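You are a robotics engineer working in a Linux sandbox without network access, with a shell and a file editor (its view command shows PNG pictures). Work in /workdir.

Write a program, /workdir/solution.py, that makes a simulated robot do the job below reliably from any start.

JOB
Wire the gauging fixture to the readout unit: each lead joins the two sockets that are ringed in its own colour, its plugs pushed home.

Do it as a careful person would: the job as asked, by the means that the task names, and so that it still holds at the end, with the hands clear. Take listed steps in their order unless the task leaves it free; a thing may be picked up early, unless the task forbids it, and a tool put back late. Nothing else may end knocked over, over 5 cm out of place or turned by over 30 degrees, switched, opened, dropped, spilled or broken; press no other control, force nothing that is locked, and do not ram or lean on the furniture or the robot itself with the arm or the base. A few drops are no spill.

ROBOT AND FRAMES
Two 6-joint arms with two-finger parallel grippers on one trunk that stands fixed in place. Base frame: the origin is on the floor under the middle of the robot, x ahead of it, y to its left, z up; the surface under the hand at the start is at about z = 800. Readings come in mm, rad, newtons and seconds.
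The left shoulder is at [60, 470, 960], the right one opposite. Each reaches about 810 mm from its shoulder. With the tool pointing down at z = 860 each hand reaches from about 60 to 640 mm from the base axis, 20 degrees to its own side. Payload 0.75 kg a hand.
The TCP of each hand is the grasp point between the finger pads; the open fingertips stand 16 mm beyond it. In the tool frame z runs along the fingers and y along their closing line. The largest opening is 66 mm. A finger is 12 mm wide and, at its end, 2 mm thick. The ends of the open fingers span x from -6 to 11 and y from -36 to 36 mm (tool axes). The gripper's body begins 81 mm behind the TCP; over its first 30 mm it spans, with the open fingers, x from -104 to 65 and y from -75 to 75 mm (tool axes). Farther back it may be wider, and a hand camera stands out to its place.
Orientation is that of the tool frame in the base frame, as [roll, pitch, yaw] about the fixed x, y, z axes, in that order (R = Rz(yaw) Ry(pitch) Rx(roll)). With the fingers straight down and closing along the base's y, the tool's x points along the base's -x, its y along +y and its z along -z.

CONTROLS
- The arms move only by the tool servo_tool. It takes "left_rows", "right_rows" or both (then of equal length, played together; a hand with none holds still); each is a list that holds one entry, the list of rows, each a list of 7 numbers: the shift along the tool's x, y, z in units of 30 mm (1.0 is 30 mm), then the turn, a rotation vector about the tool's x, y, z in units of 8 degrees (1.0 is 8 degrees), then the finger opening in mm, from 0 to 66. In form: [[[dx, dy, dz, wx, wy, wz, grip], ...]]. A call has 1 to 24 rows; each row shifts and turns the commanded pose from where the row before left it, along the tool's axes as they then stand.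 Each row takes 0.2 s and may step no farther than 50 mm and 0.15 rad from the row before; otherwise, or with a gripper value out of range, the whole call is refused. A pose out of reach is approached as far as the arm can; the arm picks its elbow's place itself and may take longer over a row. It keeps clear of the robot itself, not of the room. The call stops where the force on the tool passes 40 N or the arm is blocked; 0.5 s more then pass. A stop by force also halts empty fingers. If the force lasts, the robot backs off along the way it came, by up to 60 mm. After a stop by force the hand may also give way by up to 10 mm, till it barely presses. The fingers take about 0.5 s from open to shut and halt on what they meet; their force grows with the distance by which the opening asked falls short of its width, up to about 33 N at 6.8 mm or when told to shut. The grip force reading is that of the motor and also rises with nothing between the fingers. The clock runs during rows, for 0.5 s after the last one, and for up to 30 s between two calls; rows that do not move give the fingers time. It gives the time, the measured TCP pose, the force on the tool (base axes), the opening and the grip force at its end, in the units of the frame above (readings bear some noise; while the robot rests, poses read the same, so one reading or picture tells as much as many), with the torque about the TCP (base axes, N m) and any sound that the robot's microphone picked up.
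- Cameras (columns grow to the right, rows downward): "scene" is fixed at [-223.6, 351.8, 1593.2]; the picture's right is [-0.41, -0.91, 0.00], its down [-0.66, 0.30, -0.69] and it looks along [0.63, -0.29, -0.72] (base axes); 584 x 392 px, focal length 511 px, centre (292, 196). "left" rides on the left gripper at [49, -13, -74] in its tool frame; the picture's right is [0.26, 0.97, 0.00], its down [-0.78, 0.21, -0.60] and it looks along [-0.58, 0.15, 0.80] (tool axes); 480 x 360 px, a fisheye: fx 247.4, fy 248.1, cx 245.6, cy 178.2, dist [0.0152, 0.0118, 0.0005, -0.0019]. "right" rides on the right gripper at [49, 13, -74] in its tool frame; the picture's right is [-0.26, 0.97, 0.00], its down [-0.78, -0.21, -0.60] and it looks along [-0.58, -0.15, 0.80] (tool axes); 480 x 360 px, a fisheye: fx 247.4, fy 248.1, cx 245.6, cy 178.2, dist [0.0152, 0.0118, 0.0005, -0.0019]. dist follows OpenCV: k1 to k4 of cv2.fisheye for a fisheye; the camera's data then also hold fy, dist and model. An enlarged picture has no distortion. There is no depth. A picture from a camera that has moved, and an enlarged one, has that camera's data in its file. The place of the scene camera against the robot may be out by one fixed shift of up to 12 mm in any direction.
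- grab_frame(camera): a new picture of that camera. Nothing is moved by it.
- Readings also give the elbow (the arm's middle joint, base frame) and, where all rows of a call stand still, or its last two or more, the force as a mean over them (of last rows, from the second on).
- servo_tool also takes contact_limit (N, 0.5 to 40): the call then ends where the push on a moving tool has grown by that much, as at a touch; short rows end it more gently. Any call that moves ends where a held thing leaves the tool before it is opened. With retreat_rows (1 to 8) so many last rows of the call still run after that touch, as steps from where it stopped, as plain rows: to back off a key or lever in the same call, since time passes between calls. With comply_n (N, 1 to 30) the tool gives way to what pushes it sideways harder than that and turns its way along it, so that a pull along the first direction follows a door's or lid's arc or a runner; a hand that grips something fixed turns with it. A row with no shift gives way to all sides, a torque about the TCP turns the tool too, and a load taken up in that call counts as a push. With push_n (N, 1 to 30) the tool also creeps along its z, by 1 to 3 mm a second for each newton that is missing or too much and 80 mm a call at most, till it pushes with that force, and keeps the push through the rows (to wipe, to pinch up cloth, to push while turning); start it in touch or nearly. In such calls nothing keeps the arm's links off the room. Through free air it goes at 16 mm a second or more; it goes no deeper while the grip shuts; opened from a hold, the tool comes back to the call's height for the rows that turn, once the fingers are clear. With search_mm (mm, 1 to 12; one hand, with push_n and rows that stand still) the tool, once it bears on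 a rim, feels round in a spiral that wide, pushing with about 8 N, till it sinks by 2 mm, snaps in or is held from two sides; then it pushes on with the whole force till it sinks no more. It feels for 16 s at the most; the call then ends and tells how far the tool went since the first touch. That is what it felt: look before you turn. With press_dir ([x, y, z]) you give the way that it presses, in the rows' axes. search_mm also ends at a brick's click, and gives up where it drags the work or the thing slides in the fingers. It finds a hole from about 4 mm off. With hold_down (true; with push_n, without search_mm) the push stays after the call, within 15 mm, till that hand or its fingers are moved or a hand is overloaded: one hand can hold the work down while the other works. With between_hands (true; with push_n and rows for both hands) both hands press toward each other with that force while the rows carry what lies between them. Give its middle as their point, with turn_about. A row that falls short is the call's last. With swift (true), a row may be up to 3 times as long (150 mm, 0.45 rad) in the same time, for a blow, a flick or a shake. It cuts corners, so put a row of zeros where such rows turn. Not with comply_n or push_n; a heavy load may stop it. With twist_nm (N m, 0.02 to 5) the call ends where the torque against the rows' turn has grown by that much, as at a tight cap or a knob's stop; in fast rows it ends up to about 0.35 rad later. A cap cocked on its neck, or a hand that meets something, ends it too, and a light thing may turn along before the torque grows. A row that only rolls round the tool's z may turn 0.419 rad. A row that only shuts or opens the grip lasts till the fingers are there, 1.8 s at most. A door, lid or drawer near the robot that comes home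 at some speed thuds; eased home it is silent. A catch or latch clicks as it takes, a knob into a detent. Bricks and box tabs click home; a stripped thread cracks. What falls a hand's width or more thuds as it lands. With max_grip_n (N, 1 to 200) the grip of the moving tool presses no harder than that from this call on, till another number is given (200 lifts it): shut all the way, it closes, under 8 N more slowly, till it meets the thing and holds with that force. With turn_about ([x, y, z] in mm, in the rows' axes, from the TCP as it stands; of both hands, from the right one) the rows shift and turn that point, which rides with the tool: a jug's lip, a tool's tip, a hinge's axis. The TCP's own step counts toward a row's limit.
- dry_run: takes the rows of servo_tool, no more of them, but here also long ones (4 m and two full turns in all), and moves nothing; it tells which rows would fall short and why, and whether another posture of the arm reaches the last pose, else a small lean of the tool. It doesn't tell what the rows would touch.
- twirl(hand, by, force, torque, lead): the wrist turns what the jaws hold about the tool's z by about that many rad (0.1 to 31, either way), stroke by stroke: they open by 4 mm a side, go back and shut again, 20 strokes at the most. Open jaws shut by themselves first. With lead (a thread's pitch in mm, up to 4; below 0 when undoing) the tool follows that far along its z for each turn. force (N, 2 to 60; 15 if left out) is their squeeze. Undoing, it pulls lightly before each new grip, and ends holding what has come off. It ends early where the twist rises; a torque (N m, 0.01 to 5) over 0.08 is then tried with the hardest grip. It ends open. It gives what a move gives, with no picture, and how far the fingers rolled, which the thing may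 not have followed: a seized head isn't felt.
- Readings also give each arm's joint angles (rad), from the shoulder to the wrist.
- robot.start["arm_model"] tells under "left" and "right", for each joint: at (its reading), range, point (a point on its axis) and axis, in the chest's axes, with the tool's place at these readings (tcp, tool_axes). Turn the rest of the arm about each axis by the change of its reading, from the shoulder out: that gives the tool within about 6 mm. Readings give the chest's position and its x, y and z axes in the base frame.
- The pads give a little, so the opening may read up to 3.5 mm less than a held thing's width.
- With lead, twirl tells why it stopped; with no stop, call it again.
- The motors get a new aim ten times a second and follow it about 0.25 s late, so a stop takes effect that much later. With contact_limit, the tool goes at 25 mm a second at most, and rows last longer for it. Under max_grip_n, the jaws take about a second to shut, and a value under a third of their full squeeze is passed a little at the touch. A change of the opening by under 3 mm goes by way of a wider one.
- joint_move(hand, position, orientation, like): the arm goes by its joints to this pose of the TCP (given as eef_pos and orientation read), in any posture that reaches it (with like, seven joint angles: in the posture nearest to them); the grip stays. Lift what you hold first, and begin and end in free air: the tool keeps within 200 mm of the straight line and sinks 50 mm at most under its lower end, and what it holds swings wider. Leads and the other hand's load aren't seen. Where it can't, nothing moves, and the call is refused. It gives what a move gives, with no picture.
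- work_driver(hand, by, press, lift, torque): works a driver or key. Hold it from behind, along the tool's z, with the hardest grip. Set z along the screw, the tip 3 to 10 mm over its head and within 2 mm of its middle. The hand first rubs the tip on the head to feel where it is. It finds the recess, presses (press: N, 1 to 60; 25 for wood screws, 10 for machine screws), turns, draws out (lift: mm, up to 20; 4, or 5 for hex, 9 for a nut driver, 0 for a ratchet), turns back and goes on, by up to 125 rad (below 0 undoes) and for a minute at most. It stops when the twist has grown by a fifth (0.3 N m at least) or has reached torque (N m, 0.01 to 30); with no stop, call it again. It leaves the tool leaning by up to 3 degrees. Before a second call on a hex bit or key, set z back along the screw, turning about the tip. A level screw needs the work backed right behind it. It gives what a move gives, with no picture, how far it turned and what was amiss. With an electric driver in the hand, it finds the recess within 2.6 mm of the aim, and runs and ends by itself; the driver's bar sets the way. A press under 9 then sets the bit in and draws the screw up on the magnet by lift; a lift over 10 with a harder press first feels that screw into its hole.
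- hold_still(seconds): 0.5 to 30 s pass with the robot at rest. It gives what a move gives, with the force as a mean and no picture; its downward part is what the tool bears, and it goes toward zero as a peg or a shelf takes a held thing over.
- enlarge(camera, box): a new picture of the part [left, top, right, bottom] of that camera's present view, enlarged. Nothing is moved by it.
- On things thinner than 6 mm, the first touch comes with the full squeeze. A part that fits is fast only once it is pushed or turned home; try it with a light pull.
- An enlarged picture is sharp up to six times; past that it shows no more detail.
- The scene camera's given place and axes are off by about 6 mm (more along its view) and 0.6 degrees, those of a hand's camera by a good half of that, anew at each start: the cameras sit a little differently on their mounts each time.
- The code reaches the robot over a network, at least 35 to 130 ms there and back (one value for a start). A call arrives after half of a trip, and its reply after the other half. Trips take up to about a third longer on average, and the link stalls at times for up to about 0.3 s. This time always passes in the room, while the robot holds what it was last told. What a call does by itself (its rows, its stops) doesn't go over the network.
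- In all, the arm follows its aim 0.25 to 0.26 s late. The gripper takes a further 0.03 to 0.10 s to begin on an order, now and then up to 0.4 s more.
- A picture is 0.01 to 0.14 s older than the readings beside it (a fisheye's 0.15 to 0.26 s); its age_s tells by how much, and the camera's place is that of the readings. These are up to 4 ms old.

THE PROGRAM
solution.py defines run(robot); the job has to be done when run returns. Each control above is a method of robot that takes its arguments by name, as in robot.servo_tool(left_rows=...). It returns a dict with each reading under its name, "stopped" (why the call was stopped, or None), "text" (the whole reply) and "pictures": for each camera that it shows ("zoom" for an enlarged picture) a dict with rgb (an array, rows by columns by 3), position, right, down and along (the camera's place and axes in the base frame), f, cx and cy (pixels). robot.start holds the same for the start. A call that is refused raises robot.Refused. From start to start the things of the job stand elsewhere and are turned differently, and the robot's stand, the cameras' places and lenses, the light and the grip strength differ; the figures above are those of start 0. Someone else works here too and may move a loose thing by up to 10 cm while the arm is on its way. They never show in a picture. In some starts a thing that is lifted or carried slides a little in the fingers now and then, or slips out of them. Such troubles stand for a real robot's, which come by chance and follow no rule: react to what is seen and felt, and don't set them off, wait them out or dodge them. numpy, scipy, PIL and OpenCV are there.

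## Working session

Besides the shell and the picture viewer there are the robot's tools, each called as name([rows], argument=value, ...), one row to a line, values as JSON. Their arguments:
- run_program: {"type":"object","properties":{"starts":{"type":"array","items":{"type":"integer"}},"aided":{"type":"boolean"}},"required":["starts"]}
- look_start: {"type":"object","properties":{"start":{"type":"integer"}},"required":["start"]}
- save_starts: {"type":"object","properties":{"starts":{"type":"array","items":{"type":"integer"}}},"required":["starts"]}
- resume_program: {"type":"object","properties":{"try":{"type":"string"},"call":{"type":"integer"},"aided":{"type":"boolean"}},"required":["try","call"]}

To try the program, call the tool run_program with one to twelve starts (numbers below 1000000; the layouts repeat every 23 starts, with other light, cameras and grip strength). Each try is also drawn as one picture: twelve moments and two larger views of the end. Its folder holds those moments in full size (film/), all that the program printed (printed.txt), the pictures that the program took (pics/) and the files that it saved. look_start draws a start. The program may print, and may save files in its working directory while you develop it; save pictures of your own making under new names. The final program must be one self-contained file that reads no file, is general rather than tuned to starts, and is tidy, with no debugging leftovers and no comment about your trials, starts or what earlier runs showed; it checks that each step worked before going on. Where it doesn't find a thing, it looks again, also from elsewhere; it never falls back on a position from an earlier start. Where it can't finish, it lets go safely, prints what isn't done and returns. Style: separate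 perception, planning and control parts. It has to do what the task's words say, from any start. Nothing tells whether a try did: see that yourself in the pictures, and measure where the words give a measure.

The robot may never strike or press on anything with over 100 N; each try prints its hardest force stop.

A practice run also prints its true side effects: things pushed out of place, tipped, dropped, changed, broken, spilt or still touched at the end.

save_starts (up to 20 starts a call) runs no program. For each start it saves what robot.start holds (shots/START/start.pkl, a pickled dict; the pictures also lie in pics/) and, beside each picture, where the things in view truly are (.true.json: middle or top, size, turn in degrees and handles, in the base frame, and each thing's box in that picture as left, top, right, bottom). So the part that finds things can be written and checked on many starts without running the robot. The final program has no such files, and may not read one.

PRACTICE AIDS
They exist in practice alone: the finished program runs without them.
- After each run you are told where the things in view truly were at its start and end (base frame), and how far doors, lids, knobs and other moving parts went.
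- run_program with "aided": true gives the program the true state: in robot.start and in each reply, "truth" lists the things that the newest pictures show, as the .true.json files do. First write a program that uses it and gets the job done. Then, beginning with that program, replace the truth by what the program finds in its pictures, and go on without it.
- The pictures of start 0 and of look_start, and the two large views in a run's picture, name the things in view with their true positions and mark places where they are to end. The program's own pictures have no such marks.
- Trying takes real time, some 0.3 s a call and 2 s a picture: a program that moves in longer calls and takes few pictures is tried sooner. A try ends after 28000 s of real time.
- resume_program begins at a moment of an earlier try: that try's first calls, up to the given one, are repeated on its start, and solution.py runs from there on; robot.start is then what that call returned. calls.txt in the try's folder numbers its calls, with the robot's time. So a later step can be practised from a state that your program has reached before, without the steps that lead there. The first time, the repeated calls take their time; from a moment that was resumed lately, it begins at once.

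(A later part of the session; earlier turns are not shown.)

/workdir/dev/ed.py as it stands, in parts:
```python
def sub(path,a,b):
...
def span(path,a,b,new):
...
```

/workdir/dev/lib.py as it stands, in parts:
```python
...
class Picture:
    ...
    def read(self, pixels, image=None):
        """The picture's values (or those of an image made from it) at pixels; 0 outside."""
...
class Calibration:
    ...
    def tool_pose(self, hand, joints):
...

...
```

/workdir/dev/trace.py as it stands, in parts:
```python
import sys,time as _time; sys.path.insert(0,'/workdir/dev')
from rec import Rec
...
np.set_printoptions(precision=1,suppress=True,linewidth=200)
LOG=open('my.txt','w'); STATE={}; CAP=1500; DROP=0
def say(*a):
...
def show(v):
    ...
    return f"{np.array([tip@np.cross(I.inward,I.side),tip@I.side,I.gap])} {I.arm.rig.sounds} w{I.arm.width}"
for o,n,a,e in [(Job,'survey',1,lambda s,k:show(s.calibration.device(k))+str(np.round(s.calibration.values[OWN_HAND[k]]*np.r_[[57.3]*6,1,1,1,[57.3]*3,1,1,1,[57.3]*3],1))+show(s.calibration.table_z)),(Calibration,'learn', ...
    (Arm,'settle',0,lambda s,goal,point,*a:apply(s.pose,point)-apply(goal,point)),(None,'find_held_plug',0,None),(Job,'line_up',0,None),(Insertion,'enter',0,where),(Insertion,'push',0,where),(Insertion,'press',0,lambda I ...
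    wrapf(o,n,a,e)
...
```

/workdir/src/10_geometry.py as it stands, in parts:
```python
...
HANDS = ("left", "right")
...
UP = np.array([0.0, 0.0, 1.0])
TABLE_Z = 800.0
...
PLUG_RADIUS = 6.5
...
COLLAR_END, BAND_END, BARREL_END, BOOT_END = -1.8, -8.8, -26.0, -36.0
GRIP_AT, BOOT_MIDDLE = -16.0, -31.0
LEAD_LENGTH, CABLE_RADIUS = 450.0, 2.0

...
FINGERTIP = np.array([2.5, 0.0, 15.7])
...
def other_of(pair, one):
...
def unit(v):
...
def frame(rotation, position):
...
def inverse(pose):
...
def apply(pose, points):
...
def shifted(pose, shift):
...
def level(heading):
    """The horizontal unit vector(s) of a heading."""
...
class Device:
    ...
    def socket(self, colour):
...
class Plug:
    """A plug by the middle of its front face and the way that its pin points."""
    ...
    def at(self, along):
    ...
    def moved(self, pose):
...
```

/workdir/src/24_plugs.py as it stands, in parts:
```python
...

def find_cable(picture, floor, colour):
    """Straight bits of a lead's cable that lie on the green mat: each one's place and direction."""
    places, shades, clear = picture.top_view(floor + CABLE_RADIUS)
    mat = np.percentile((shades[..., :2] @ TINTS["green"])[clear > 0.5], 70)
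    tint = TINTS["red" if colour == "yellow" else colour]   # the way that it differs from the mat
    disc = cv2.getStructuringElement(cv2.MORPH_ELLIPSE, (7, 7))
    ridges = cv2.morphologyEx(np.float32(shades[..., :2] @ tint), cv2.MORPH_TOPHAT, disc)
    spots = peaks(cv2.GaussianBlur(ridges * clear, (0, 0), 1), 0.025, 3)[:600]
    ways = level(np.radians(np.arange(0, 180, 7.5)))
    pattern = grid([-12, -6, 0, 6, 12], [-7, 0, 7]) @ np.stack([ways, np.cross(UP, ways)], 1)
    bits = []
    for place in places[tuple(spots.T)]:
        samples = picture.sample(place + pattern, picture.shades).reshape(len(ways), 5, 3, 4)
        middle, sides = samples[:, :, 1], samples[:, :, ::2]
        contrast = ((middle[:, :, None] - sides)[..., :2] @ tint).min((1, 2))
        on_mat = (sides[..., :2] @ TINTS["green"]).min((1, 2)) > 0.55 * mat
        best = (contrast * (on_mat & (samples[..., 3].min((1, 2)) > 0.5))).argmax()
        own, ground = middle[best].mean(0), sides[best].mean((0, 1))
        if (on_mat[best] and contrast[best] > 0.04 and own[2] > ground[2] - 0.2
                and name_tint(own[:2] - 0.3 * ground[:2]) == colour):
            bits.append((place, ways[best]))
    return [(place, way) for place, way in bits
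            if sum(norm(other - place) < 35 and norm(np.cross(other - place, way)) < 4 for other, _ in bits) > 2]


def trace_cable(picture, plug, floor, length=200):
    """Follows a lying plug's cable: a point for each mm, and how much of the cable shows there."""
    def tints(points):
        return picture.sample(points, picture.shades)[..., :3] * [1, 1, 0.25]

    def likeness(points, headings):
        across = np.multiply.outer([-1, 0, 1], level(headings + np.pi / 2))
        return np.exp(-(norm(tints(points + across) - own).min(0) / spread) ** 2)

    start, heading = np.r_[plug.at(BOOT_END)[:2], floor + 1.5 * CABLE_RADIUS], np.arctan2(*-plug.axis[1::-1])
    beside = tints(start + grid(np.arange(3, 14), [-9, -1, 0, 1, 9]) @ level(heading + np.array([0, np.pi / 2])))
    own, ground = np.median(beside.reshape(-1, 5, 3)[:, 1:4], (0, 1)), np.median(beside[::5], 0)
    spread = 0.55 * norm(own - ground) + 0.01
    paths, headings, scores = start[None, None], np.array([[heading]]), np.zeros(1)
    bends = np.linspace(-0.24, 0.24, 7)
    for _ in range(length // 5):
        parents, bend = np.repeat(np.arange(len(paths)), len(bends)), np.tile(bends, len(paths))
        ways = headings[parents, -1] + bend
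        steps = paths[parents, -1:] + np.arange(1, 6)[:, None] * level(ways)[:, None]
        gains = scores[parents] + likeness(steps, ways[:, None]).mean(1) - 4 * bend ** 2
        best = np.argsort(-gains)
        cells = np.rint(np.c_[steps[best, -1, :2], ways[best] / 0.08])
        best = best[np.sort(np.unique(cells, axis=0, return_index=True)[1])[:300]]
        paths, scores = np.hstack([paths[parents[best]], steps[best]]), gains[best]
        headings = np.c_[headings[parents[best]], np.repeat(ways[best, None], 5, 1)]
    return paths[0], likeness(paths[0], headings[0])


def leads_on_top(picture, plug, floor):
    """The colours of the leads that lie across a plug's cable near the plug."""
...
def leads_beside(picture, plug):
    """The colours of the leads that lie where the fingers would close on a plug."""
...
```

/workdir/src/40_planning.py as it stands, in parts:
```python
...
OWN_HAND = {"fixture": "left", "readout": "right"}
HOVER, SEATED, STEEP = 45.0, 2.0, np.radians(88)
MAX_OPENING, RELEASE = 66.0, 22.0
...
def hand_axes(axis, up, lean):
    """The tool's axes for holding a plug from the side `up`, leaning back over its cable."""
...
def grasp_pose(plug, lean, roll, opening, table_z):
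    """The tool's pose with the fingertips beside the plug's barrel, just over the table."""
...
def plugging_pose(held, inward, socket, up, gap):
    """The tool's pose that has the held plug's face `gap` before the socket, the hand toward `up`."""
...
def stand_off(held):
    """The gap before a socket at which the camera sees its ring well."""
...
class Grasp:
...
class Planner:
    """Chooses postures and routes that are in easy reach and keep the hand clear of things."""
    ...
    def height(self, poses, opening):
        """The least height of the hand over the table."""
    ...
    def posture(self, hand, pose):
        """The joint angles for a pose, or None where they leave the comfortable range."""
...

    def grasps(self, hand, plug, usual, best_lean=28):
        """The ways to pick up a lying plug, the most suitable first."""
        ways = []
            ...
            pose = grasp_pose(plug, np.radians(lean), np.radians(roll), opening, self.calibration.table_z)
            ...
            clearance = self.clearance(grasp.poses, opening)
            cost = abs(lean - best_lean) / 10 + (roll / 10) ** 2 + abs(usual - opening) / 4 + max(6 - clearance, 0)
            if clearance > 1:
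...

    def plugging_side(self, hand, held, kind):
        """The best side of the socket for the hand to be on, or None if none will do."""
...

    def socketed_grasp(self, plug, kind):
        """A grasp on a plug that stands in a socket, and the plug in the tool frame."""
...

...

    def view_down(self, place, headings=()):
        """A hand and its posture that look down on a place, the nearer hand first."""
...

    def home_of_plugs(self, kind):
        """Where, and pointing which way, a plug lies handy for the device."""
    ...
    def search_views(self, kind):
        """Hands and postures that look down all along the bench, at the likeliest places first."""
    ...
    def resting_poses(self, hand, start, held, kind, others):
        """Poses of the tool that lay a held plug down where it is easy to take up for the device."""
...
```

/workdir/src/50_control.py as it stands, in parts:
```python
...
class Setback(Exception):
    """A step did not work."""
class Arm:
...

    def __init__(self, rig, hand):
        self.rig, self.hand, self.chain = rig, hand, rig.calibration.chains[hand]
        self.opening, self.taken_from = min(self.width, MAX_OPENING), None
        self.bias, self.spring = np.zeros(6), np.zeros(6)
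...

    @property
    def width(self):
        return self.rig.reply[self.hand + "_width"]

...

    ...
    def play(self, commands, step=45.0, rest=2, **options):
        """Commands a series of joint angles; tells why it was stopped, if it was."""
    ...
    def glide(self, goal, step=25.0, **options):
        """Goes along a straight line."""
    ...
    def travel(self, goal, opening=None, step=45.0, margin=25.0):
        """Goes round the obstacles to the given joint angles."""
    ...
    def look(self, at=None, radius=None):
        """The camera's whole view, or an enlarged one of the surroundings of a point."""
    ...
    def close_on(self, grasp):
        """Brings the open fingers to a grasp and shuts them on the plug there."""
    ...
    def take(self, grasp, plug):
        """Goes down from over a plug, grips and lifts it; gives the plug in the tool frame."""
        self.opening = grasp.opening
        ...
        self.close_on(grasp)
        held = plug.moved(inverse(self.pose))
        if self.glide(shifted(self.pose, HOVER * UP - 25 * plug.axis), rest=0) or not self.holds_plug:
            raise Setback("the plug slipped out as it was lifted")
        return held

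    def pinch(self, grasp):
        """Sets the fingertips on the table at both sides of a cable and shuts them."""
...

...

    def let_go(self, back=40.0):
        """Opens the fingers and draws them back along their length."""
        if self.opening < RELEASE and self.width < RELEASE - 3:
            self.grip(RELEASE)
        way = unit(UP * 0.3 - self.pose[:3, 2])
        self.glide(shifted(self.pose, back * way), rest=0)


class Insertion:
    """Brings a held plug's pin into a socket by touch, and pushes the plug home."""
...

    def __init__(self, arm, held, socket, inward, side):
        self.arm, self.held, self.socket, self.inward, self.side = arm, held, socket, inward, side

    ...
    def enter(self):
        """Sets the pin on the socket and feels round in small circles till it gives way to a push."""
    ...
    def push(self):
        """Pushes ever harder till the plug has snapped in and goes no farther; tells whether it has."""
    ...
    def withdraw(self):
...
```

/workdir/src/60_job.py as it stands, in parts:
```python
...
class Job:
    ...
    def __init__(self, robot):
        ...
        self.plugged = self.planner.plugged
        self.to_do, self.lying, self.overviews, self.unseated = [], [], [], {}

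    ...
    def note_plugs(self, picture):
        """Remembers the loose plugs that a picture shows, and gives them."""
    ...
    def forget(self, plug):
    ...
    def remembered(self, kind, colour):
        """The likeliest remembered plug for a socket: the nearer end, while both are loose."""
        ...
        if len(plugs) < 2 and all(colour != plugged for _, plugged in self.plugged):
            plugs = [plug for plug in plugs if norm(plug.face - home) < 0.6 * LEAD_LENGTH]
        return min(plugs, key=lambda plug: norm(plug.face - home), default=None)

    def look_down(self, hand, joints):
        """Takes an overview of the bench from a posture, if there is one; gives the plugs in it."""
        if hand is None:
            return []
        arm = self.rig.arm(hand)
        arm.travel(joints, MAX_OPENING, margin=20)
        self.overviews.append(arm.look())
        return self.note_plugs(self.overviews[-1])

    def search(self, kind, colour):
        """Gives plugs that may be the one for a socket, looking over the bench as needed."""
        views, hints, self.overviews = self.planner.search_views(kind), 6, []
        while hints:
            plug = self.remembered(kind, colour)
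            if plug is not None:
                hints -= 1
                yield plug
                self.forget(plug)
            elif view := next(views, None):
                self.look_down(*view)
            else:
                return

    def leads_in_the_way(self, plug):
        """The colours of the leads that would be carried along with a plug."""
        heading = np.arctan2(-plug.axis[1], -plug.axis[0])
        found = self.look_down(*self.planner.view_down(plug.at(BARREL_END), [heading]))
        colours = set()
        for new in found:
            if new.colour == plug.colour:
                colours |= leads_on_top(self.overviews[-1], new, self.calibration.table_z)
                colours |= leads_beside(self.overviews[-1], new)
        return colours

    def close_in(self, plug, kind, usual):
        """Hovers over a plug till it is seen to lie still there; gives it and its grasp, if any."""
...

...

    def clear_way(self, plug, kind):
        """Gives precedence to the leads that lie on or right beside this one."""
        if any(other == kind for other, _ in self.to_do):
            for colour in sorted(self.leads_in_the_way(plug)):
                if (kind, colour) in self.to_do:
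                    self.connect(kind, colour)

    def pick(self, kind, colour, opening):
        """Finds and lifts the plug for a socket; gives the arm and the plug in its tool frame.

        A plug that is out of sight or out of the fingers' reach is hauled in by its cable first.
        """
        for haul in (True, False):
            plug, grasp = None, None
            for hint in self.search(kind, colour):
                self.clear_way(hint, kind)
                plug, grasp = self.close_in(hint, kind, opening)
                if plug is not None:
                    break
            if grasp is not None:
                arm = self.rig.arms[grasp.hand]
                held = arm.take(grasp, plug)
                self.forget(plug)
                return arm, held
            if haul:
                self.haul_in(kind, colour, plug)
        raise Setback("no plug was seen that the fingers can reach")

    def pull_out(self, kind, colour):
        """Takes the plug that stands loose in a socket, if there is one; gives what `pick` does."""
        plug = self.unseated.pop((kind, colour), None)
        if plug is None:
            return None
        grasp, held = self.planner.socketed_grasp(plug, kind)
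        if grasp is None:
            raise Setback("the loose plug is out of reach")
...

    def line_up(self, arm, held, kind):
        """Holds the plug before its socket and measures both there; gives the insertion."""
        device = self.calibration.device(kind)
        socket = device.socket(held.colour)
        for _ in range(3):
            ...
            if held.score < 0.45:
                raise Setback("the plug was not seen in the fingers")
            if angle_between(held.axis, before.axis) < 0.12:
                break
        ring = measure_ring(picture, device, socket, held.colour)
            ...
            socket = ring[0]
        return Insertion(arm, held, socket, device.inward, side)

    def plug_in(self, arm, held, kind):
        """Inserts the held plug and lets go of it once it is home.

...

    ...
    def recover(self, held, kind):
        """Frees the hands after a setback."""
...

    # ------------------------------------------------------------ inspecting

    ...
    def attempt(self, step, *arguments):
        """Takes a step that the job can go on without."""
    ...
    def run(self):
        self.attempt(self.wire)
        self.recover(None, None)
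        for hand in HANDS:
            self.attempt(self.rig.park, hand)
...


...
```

```bash
cd /workdir; export OMP_NUM_THREADS=1; mkdir -p dev/v3 && cp src/* dev/v3/; cat > /tmp/e.py <<'E'
import sys; sys.path.insert(0,'/workdir/dev')
from ed import *
span('24_plugs.py','def find_cable(','def trace_cable(','')
span('50_control.py','    def pinch(self','    @property\n    def holds_plug','')
span('40_planning.py','    def socketed_grasp(','    def view_down(','''    def socketed_grasp(self, plug, kind, first_hand):
        """A grasp on a plug that stands in a socket, and the plug in the tool frame."""
        model = Plug(plug.colour, np.array([0, 0, TABLE_Z + PLUG_RADIUS]), level(0))
        for hand, lean in itertools.product((first_hand, other_of(HANDS, first_hand)), (30, 14)):
            held = model.moved(inverse(grasp_pose(model, np.radians(lean), 0, RELEASE, TABLE_Z)))
            side = self.plugging_side(hand, held, kind)
            if side is not None:
                return Grasp(hand, plugging_pose(held, plug.axis, plug.face, side, 0), RELEASE), held
        return None, None

    def reaching(self, hand, place, roll):
        """A posture that has the hand reach out to a place with the last joint at `roll`, if any."""
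        toward_shoulder = unit((self.calibration.chains[hand].shoulder - place) * [1, 1, 0])
        for pitch in np.radians([30, 50, 70, 85]):
            joints = self.posture(hand, frame(hand_axes(toward_shoulder, UP, -pitch), place))
            if joints is not None:
                return np.r_[joints[:5], roll]
        return None

    def hoist(self, hand, start, kind):
        """Postures that raise a lead by one plug till it hangs free, and lay the other plug down for a device."""
        home, outward = self.home_of_plugs(kind)
        for short in range(0, 400, 30):
            postures = [self.reaching(hand, home - (short + back) * outward + (LEAD_LENGTH + rise) * UP, start[5])
                        for back, rise in ((0, 25), (20, -60), (200, -220))]
            if all(joints is not None for joints in postures):
                return postures
        return []

''')
sub('40_planning.py','def grasps(self, hand, plug, usual, best_lean=28):','def grasps(self, hand, plug, usual):')
sub('40_planning.py','abs(lean - best_lean)','abs(lean - 28)')
sub('10_geometry.py','LEAD_LENGTH, CABLE_RADIUS = 450.0, 2.0','LEAD_LENGTH, CABLE_RADIUS = 500.0, 2.0')
sub('60_job.py','< 0.6 * LEAD_LENGTH]','< 0.55 * LEAD_LENGTH]')
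sub('60_job.py','self.to_do, self.lying, self.overviews, self.unseated = [], [], [], {}','self.to_do, self.lying, self.unseated = [], [], {}')
span('60_job.py','    def look_down(','    def close_in(','''    def look_down(self, hand, joints):
        """An overview of the bench from a posture."""
        arm = self.rig.arm(hand)
        arm.travel(joints, MAX_OPENING, margin=20)
        return arm.look()

    def search(self, kind, colour):
        """Gives plugs that may be the one for a socket, looking over the bench as needed."""
        views, hints = self.planner.search_views(kind), 6
        while hints:
            plug = self.remembered(kind, colour)
            if plug is not None:
                hints -= 1
                yield plug
                self.forget(plug)
            elif view := next(views, None):
                self.note_plugs(self.look_down(*view))
            else:
                return

    def leads_in_the_way(self, plug):
        """The colours of the leads that would be carried along with a plug."""
        hand, joints = self.planner.view_down(plug.at(BARREL_END), [np.arctan2(-plug.axis[1], -plug.axis[0])])
        colours = set()
        if hand is not None:
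            picture = self.look_down(hand, joints)
            for new in self.note_plugs(picture):
                if new.colour == plug.colour:
                    colours |= leads_on_top(picture, new, self.calibration.table_z) | leads_beside(picture, new)
        return colours

''')
span('60_job.py','    def clear_way(','    def line_up(','''    def clear_way(self, plug, kind):
        """Gives precedence to the leads that lie on or right beside the one whose turn it is."""
        if (kind, plug.colour) not in self.to_do and any(other == kind for other, _ in self.to_do):
            for colour in sorted(self.leads_in_the_way(plug)):
                if (kind, colour) in self.to_do:
                    self.connect(kind, colour)

    def pick(self, kind, colour, opening):
        """Finds and lifts the plug for a socket; gives the arm, or None if it is out of sight or reach."""
        for hint in self.search(kind, colour):
            self.clear_way(hint, kind)
            plug, grasp = self.close_in(hint, kind, opening)
            if grasp is not None:
                arm = self.rig.arms[grasp.hand]
                arm.take(grasp, plug)
                self.forget(plug)
                return arm
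            if plug is not None:
                break
        return None

    def pull_out(self, kind, plug, first_hand):
        """Takes a plug out of its socket; gives the arm."""
        self.plugged.discard((kind, plug.colour))
        grasp, held = self.planner.socketed_grasp(plug, kind, first_hand)
        if grasp is None:
            raise Setback("the plug in the socket is out of reach")
        arm = self.rig.arm(grasp.hand)
        arm.travel(self.planner.posture(arm.hand, grasp.hover), grasp.opening)
        arm.close_on(grasp)
        arm.held = held
        arm.glide(shifted(arm.pose, -25 * plug.axis), 8)
        return arm

''')
sub('60_job.py','''    def line_up(self, arm, held, kind):
        """Holds the plug before its socket and measures both there; gives the insertion."""
        device = self.calibration.device(kind)
''','''    def line_up(self, arm, kind):
        """Holds the plug before its socket and measures both there; gives the insertion."""
        device, held = self.calibration.device(kind), arm.held
''')
sub('60_job.py','''                raise Setback("the plug was not seen in the fingers")
''','''                raise Setback("the plug was not seen in the fingers")
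            arm.held = held
''')
sub('60_job.py','return Insertion(arm, held, socket, device.inward, side)','return Insertion(arm, socket, device.inward, side)')
span('60_job.py','    def plug_in(self','    # ------------------------------------------------------------ inspecting','''    def plug_in(self, arm, kind):
        """Inserts the held plug and lets go of it once it is home.

        Between two attempts the plug is carried aside, as a loop of cable may have been in its way.
        """
        aside = 40 * UP - 70 * level(self.calibration.device(kind).yaw)
        for shift in (0.0, 0.0, 2.5, -2.5):
            insertion = self.line_up(arm, kind)
            insertion.socket = insertion.socket + shift * insertion.side
            self.rig.sounds = ""
            if insertion.enter() and insertion.push():
                self.plugged.add((kind, arm.held.colour))
                arm.let_go()
                return
            insertion.withdraw()
            joints = self.planner.posture(arm.hand, shifted(insertion.pose(stand_off(arm.held)), aside))
            if joints is not None:
                arm.travel(joints, step=30, margin=5)
        raise Setback("the plug did not go home")

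    def put_down(self, arm, kind):
        """Lays the held plug on the bench, handy for the device or else where it was taken from."""
        handy = self.planner.resting_poses(arm.hand, arm.joints, arm.held, kind, self.lying)
        for pose in itertools.chain(handy, [shifted(arm.taken_from, 3 * UP)]):
            joints = self.planner.posture(arm.hand, shifted(pose, HOVER * UP))
            if joints is not None:
                arm.travel(joints, step=30)
                arm.glide(pose)
                self.lying.insert(0, arm.held.moved(arm.pose))
                arm.let_go()
                return

    def lay_anew(self, kind, colour, opening):
        """Brings a plug that is out of sight or reach into the open, by the lead's other plug."""
        other = other_of(OWN_HAND, kind)
        device, seated = self.calibration.device(other), (other, colour) in self.plugged
        if seated:
            arm = self.pull_out(other, Plug(colour, device.socket(colour), device.inward), OWN_HAND[kind])
        else:
            arm = self.pick(other, colour, opening)
        if arm is None:
            raise Setback("neither of its plugs was seen where the fingers can reach it")
        self.lying = [plug for plug in self.lying if plug.colour != colour]
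        for joints in self.planner.hoist(arm.hand, arm.joints, kind):
            arm.travel(joints, step=18)
            arm.play([], rest=8)   # the hanging plug stops swinging
        (self.plug_in if seated else self.put_down)(arm, other)

    def connect(self, kind, colour):
        """Gets one plug into its socket, beginning anew after a setback."""
        self.to_do.remove((kind, colour))
        for opening in (21.0, 21.0, 17.0, 25.0):
            try:
                loose = self.unseated.pop((kind, colour), None)
                arm = self.pull_out(kind, loose, OWN_HAND[kind]) if loose else self.pick(kind, colour, opening)
                if arm is not None:
                    return self.plug_in(arm, kind)
                self.lay_anew(kind, colour, opening)
            except Setback as setback:
                print(f"{colour} at the {kind}: {setback}")
                self.free_hands(kind)

    def free_hands(self, kind):
        """Puts down what the hands still hold, and takes them off the bench."""
        for arm in self.rig.arms.values():
            if arm.held is not None and arm.holds_plug:
                self.attempt(self.put_down, arm, kind)
            if arm.opening == 0 or self.planner.height([arm.pose], RELEASE) < 20:
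                arm.let_go()

''')
sub('60_job.py','        self.recover(None, None)\n','        self.free_hands("readout")\n')
sub('50_control.py','self.opening, self.taken_from = min(self.width, MAX_OPENING), None','self.opening = min(self.width, MAX_OPENING)\n        self.held, self.taken_from = None, None   # a plug in the tool frame; the pose that gripped it')
sub('50_control.py','grips and lifts it; gives the plug in the tool frame."""','grips and lifts it."""')
sub('50_control.py','        held = plug.moved(inverse(self.pose))','        self.held = plug.moved(inverse(self.pose))')
sub('50_control.py','''as it was lifted")
        return held
''','''as it was lifted")
''')
sub('50_control.py','''    def let_go(self, back=40.0):
        """Opens the fingers and draws them back along their length."""
''','''    def let_go(self):
        """Opens the fingers and draws them back along their length."""
        self.held = None
''')
sub('50_control.py','shifted(self.pose, back * way)','shifted(self.pose, 40 * way)')
sub('50_control.py','''    def __init__(self, arm, held, socket, inward, side):
        self.arm, self.held, self.socket, self.inward, self.side = arm, held, socket, inward, side''','''    def __init__(self, arm, socket, inward, side):
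        self.arm, self.held, self.socket, self.inward, self.side = arm, arm.held, socket, inward, side''')
E
python /tmp/e.py; python - <<'E'
s=open('/workdir/dev/trace.py').read()
s=s.replace("(Job,'haul_in',1,None),(Arm,'pinch',1,lambda s,*a:f'{s.width} {apply(s.pose,FINGERTIP)}'),(Job,'pull_out',0,None),(Job,'plan_haul',0,None)","(Job,'lay_anew',1,None),(Job,'pull_out',1,lambda s,*a:[x.width for x in s.rig.arms.values()]),(Planner,'hoist',0,lambda s,h,q,k:h+str([s.calibration.tool_pose(h,j)[:3,3] for j in _hoist(s,h,q,k)]))")
s=s.replace("(Arm,'take',0,lambda s,*a:s.width)","(Arm,'take',0,lambda s,*a:show(s.held)+str(s.width))").replace("for o,n,a,e in [","_hoist=Planner.hoist\nfor o,n,a,e in [").replace("CAP=1500","CAP=2000")
open('/workdir/dev/trace.py','w').write(s)
E
python dev/build.py; cat dev/plan.py | head -30; python dev/build.py dev/trace.py; grep -n "grasp.hover\|-35 \* UP" src/*.py
```

```text
import sys; sys.path.insert(0,'/workdir/dev')
from lib import *; import pickle,time,glob,json
np.set_printoptions(precision=2,suppress=True,linewidth=200)
OFF=[(0,0),(50,-50),(0,-50),(0,-100),(100,0),(0,-100),(0,-100),(0,-100),(0,-50),(0,-100),(50,-150),(0,-50),(50,-150),(0,-50),(50,-150),(50,-50),(100,-150),(0,-100),(50,-200),(50,-100),(0,0),(100,-100),(0,-50)]
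def setup(s):
    st=pickle.load(open(f'shots/{s}/start.pkl','rb')); cal=Calibration(st); pl=Planner(cal); cal.has_sighted=lambda *a:True
    T={}
    for f in glob.glob(f'shots/{s}/pics/*.true.json'):
        for t in json.load(open(f))['things']:
            if t['name'].endswith('plug') and t['centre'][2]>800:
                ax=level(np.radians(t['yaw']+90)); ax*=np.sign(ax[1]*(t['centre'][1]-60)); T['fixture' if t['centre'][1]>60 else 'readout',t['name'].split()[0]]=Plug(t['name'].split()[0],np.array(t['centre'])+14*ax,ax)
    dx,dy=OFF[s]
    cal.add_device(Device('fixture',np.array([429+dx,254+dy,866.]),0.,('blue','green','yellow','red')))
    cal.add_device(Device('readout',np.array([390+dx,-16+dy,829.]),0.,('green','red','blue','yellow')))
    return st,cal,pl,T
if __name__=='__main__':
  for s in range(23):
    st,cal,pl,T=setup(s); out=[]; t=time.time()
    for k in('readout','fixture'):
        h=OWN_HAND[k]; d=cal.device(k)
        out.append('V%d'%len(pl.calibration_views(h,Planner.PARKED,d,7)))
        for c in d.colours[::-1] if k=='readout' else d.colours:
            p=T.get((k,c))
            if p is None: out.append('none'); continue
            g=pl.grasp_for(p,k,list(T.values()),21)[0]; o=g.opening if g else 0
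            if g is None: out.append('NOGRASP'); continue
            held=p.moved(inverse(g.pose)); side=pl.plugging_side(g.hand,held,k)
            lean=np.degrees(np.arcsin(held.axis[2])); roll=np.degrees(np.arcsin(g.pose[2,1]))
            a='X' if side is None else np.degrees(np.arcsin(side[1]) if k=='readout' else np.arctan2(side[1],side[0])).round().astype(int)
            q=None if side is None else pl.posture(g.hand,plugging_pose(held,d.inward,d.socket(c),side,0))
src/60_job.py:108:                hand, joints = grasp.hand, self.planner.posture(grasp.hand, grasp.hover)
src/60_job.py:155:        arm.travel(self.planner.posture(arm.hand, grasp.hover), grasp.opening)
```

```bash
cd /workdir && wc -l src/*.py && ls runs | tail -5 && cat src/60_job.py
```

```text
  235 src/10_geometry.py
  138 src/20_picture.py
  145 src/22_sockets.py
  309 src/24_plugs.py
  138 src/30_calibration.py
  330 src/40_planning.py
  277 src/50_control.py
  328 src/60_job.py
 1900 total
029_start495
030_start466
030_start487
030_start495
030_start496
# ======================================================================================
# The job
# ======================================================================================

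class Job:
    """Surveys the bench, connects the eight plugs and inspects them."""

    def __init__(self, robot):
        self.rig = Rig(robot)
        self.calibration, self.planner = self.rig.calibration, self.rig.planner
        self.plugged = self.planner.plugged
        self.to_do, self.lying, self.unseated = [], [], {}

    # ------------------------------------------------------------ finding things

    def tour(self, arm, kind, count):
        """Pictures of a device from many sides."""
        pictures = []
        for joints in self.planner.calibration_views(arm.hand, arm.joints, self.calibration.device(kind), count):
            arm.travel(joints, MAX_OPENING, margin=45)
            pictures.append(arm.look())
        return pictures

    def survey(self, kind):
        """Finds a device and calibrates its hand on it."""
        hand = OWN_HAND[kind]
        arm, side = self.rig.arm(hand), np.sign(self.calibration.chains[hand].shoulder[1])
        for x, y in itertools.product((460, 530, 390), (140, 20, 270, -110)):
            target = np.array([x, side * y, TABLE_Z + SOCKET_HEIGHT[kind]])
            joints = self.planner.view(hand, target, [np.pi], np.radians(50), 260)
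            if joints is None:
                continue
            arm.travel(joints, MAX_OPENING, margin=70)
            picture = arm.look()
            device = find_device(picture, kind, self.calibration.table_z)
            if device is None:
                continue
            self.calibration.add_device(device)
            pictures = [picture, *self.tour(arm, kind, 7)]
            self.calibration.add_fingers(pictures, arm.width)
            if self.calibration.learn(pictures, kind, needed=5):
                return
        raise Setback(f"the {kind} was not found")

    def cross_check(self, kind):
        """Has the other hand sight a device too, so that both arms agree on where things are."""
        pictures = self.tour(self.rig.arm(other_of(HANDS, OWN_HAND[kind])), kind, 4)
        if len(pictures) > 1:
            self.calibration.learn(pictures, kind, needed=2)

    def note_plugs(self, picture):
        """Remembers the loose plugs that a picture shows, and gives them."""
        found = [plug for plug in find_lying_plugs(picture, self.calibration.table_z)
                 if self.planner.is_loose(plug, picture.eye)]
        self.lying = found + [old for old in self.lying if not any(
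            new.colour == old.colour and norm(new.face - old.face) < 200 for new in found)]
        return found

    def forget(self, plug):
        self.lying = [other for other in self.lying if other is not plug]

    def remembered(self, kind, colour):
        """The likeliest remembered plug for a socket: the nearer end, while both are loose."""
        home = self.planner.home_of_plugs(kind)[0]
        plugs = [plug for plug in self.lying if plug.colour == colour]
        if len(plugs) < 2 and all(colour != plugged for _, plugged in self.plugged):
            plugs = [plug for plug in plugs if norm(plug.face - home) < 0.55 * LEAD_LENGTH]
        return min(plugs, key=lambda plug: norm(plug.face - home), default=None)

    def look_down(self, hand, joints):
        """An overview of the bench from a posture."""
        arm = self.rig.arm(hand)
        arm.travel(joints, MAX_OPENING, margin=20)
        return arm.look()

    def search(self, kind, colour):
        """Gives plugs that may be the one for a socket, looking over the bench as needed."""
        views, hints = self.planner.search_views(kind), 6
        while hints:
            plug = self.remembered(kind, colour)
            if plug is not None:
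                hints -= 1
                yield plug
                self.forget(plug)
            elif view := next(views, None):
                self.note_plugs(self.look_down(*view))
            else:
                return

    def leads_in_the_way(self, plug):
        """The colours of the leads that would be carried along with a plug."""
        hand, joints = self.planner.view_down(plug.at(BARREL_END), [np.arctan2(-plug.axis[1], -plug.axis[0])])
        colours = set()
        if hand is not None:
            picture = self.look_down(hand, joints)
            for new in self.note_plugs(picture):
                if new.colour == plug.colour:
                    colours |= leads_on_top(picture, new, self.calibration.table_z) | leads_beside(picture, new)
        return colours

    def close_in(self, plug, kind, usual):
        """Hovers over a plug till it is seen to lie still there; gives it and its grasp, if any."""
        grasp = self.planner.grasp_for(plug, kind, self.lying, usual)[0]
        for _ in range(4):
            if grasp is None:
                hand, joints = self.planner.view_down(plug.at(GRIP_AT))
            else:
                hand, joints = grasp.hand, self.planner.posture(grasp.hand, grasp.hover)
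            if hand is None:
                return plug, None
            arm = self.rig.arm(hand)
            arm.travel(joints, grasp.opening if grasp else MAX_OPENING)
            self.forget(plug)
            found = [new for new in self.note_plugs(arm.look(plug.at(GRIP_AT), 55)) if new.colour == plug.colour]
            found = found or [new for new in self.note_plugs(arm.look()) if new.colour == plug.colour]
            if not found:
                break
            before, plug = plug, min(found, key=lambda new: norm(new.face - plug.face))
            hovered, grasp = grasp, self.planner.grasp_for(plug, kind, self.lying, usual)[0]
            still = norm(plug.face - before.face) < 12 and angle_between(plug.axis, before.axis) < 0.2
            if still and (grasp is None or hovered and grasp.hand == hand):
                return plug, grasp
        return None, None

    # ------------------------------------------------------------ connecting

    def clear_way(self, plug, kind):
        """Gives precedence to the leads that lie on or right beside the one whose turn it is."""
        if (kind, plug.colour) not in self.to_do and any(other == kind for other, _ in self.to_do):
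            for colour in sorted(self.leads_in_the_way(plug)):
                if (kind, colour) in self.to_do:
                    self.connect(kind, colour)

    def pick(self, kind, colour, opening):
        """Finds and lifts the plug for a socket; gives the arm, or None if it is out of sight or reach."""
        for hint in self.search(kind, colour):
            self.clear_way(hint, kind)
            plug, grasp = self.close_in(hint, kind, opening)
            if grasp is not None:
                arm = self.rig.arms[grasp.hand]
                arm.take(grasp, plug)
                self.forget(plug)
                return arm
            if plug is not None:
                break
        return None

    def pull_out(self, kind, plug, first_hand):
        """Takes a plug out of its socket; gives the arm."""
        self.plugged.discard((kind, plug.colour))
        grasp, held = self.planner.socketed_grasp(plug, kind, first_hand)
        if grasp is None:
            raise Setback("the plug in the socket is out of reach")
        arm = self.rig.arm(grasp.hand)
        arm.travel(self.planner.posture(arm.hand, grasp.hover), grasp.opening)
        arm.close_on(grasp)
        arm.held = held
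        arm.glide(shifted(arm.pose, -25 * plug.axis), 8)
        return arm

    def line_up(self, arm, kind):
        """Holds the plug before its socket and measures both there; gives the insertion."""
        device, held = self.calibration.device(kind), arm.held
        socket = device.socket(held.colour)
        for _ in range(3):
            side = self.planner.plugging_side(arm.hand, held, kind)
            if side is None:
                raise Setback("the plug cannot go in as it is held")
            goal = plugging_pose(held, device.inward, socket, side, stand_off(held))
            face = apply(arm.pose, held.face) - socket
            if face @ device.inward < 0 and norm(np.cross(face, device.inward)) < 25:
                arm.glide(goal)
            else:
                arm.travel(self.planner.posture(arm.hand, goal), step=30)
            if not arm.holds_plug:
                raise Setback("the plug slipped out")
            picture = arm.look(apply(arm.pose, held.face), 45)
            before, held = held, find_held_plug(picture, self.calibration.tool_pose(arm.hand, picture.joints), held)
            if held.score < 0.45:
                raise Setback("the plug was not seen in the fingers")
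            arm.held = held
            if angle_between(held.axis, before.axis) < 0.12:
                break
        ring = measure_ring(picture, device, socket, held.colour)
        if ring is not None and ring[1] < 0.5:
            socket = ring[0]
        return Insertion(arm, socket, device.inward, side)

    def plug_in(self, arm, kind):
        """Inserts the held plug and lets go of it once it is home.

        Between two attempts the plug is carried aside, as a loop of cable may have been in its way.
        """
        aside = 40 * UP - 70 * level(self.calibration.device(kind).yaw)
        for shift in (0.0, 0.0, 2.5, -2.5):
            insertion = self.line_up(arm, kind)
            insertion.socket = insertion.socket + shift * insertion.side
            self.rig.sounds = ""
            if insertion.enter() and insertion.push():
                self.plugged.add((kind, arm.held.colour))
                arm.let_go()
                return
            insertion.withdraw()
            joints = self.planner.posture(arm.hand, shifted(insertion.pose(stand_off(arm.held)), aside))
            if joints is not None:
                arm.travel(joints, step=30, margin=5)
        raise Setback("the plug did not go home")

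    def put_down(self, arm, kind):
        """Lays the held plug on the bench, handy for the device or else where it was taken from."""
        handy = self.planner.resting_poses(arm.hand, arm.joints, arm.held, kind, self.lying)
        for pose in itertools.chain(handy, [shifted(arm.taken_from, 3 * UP)]):
            joints = self.planner.posture(arm.hand, shifted(pose, HOVER * UP))
            if joints is not None:
                arm.travel(joints, step=30)
                arm.glide(pose)
                self.lying.insert(0, arm.held.moved(arm.pose))
                arm.let_go()
                return

    def lay_anew(self, kind, colour, opening):
        """Brings a plug that is out of sight or reach into the open, by the lead's other plug."""
        other = other_of(OWN_HAND, kind)
        device, seated = self.calibration.device(other), (other, colour) in self.plugged
        if seated:
            arm = self.pull_out(other, Plug(colour, device.socket(colour), device.inward), OWN_HAND[kind])
        else:
            arm = self.pick(other, colour, opening)
        if arm is None:
            raise Setback("neither of its plugs was seen where the fingers can reach it")
        self.lying = [plug for plug in self.lying if plug.colour != colour]
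        for joints in self.planner.hoist(arm.hand, arm.joints, kind):
            arm.travel(joints, step=18)
            arm.play([], rest=8)   # the hanging plug stops swinging
        (self.plug_in if seated else self.put_down)(arm, other)

    def connect(self, kind, colour):
        """Gets one plug into its socket, beginning anew after a setback."""
        self.to_do.remove((kind, colour))
        for opening in (21.0, 21.0, 17.0, 25.0):
            try:
                loose = self.unseated.pop((kind, colour), None)
                arm = self.pull_out(kind, loose, OWN_HAND[kind]) if loose else self.pick(kind, colour, opening)
                if arm is not None:
                    return self.plug_in(arm, kind)
                self.lay_anew(kind, colour, opening)
            except Setback as setback:
                print(f"{colour} at the {kind}: {setback}")
                self.free_hands(kind)

    def free_hands(self, kind):
        """Puts down what the hands still hold, and takes them off the bench."""
        for arm in self.rig.arms.values():
            if arm.held is not None and arm.holds_plug:
                self.attempt(self.put_down, arm, kind)
            if arm.opening == 0 or self.planner.height([arm.pose], RELEASE) < 20:
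                arm.let_go()

    # ------------------------------------------------------------ inspecting

    def inspect(self, kind):
        """Looks at a device from up to three sides and notes the plugs that are out or loose."""
        arm, device = self.rig.arm(OWN_HAND[kind]), self.calibration.device(kind)
        target, unsure = device.middle - 15 * device.inward, set(COLOURS)
        faults = {}
        for turn, elevation in np.radians(INSPECTION_VIEWS[kind]):
            joints = self.planner.view(arm.hand, target, [device.yaw + np.pi + turn], elevation, 190)
            if joints is None or not unsure:
                continue
            arm.travel(joints, MAX_OPENING, margin=50)
            picture = arm.look(target, 85)
            for colour in sorted(unsure):
                plug = find_socketed_plug(picture, device, colour)
                gap = (device.socket(colour) - plug.face) @ device.inward
                if plug.score > 0.4 and gap < SEATED:
                    unsure.remove(colour)
                elif plug.score > 0.4:
                    faults[colour] = Plug(colour, device.socket(colour) - gap * device.inward, device.inward)
                elif socket_is_empty(picture, device, colour):
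                    faults.setdefault(colour, None)
        for colour in unsure & set(faults):
            self.plugged.discard((kind, colour))
            self.unseated[kind, colour] = faults[colour]

    # ------------------------------------------------------------ the whole

    def open_sockets(self, kinds=("readout", "fixture")):
        """The sockets still to do; each hand works toward its own side, away from its plugs."""
        sockets = []
        for kind in kinds:
            colours = self.calibration.first_seen[kind].colours if kind in self.calibration.first_seen else COLOURS
            sockets += [(kind, colour) for colour in (colours[::-1] if kind == "readout" else colours)]
        return [socket for socket in sockets if socket not in self.plugged]

    def attempt(self, step, *arguments):
        """Takes a step that the job can go on without."""
        try:
            step(*arguments)
        except Setback as setback:
            print(f"{step.__name__.replace('_', ' ')}: {setback}")

    def wire(self):
        for arm in self.rig.arms.values():
            arm.anchor()
        for kind in OWN_HAND:
            self.survey(kind)
        for kind in OWN_HAND:
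            self.attempt(self.cross_check, kind)
        for _ in range(3):
            self.to_do = self.open_sockets()
            while self.to_do:
                self.connect(*self.to_do[0])
            for kind in OWN_HAND:
                self.attempt(self.inspect, kind)
            if not self.open_sockets():
                return

    def run(self):
        self.attempt(self.wire)
        self.free_hands("readout")
        for hand in HANDS:
            self.attempt(self.rig.park, hand)
        left = [f"{colour} at the {kind}" for kind, colour in self.open_sockets()]
        print("Not done: " + ", ".join(left) if left else "All four leads are connected.")


def run(robot):
    Job(robot).run()
```

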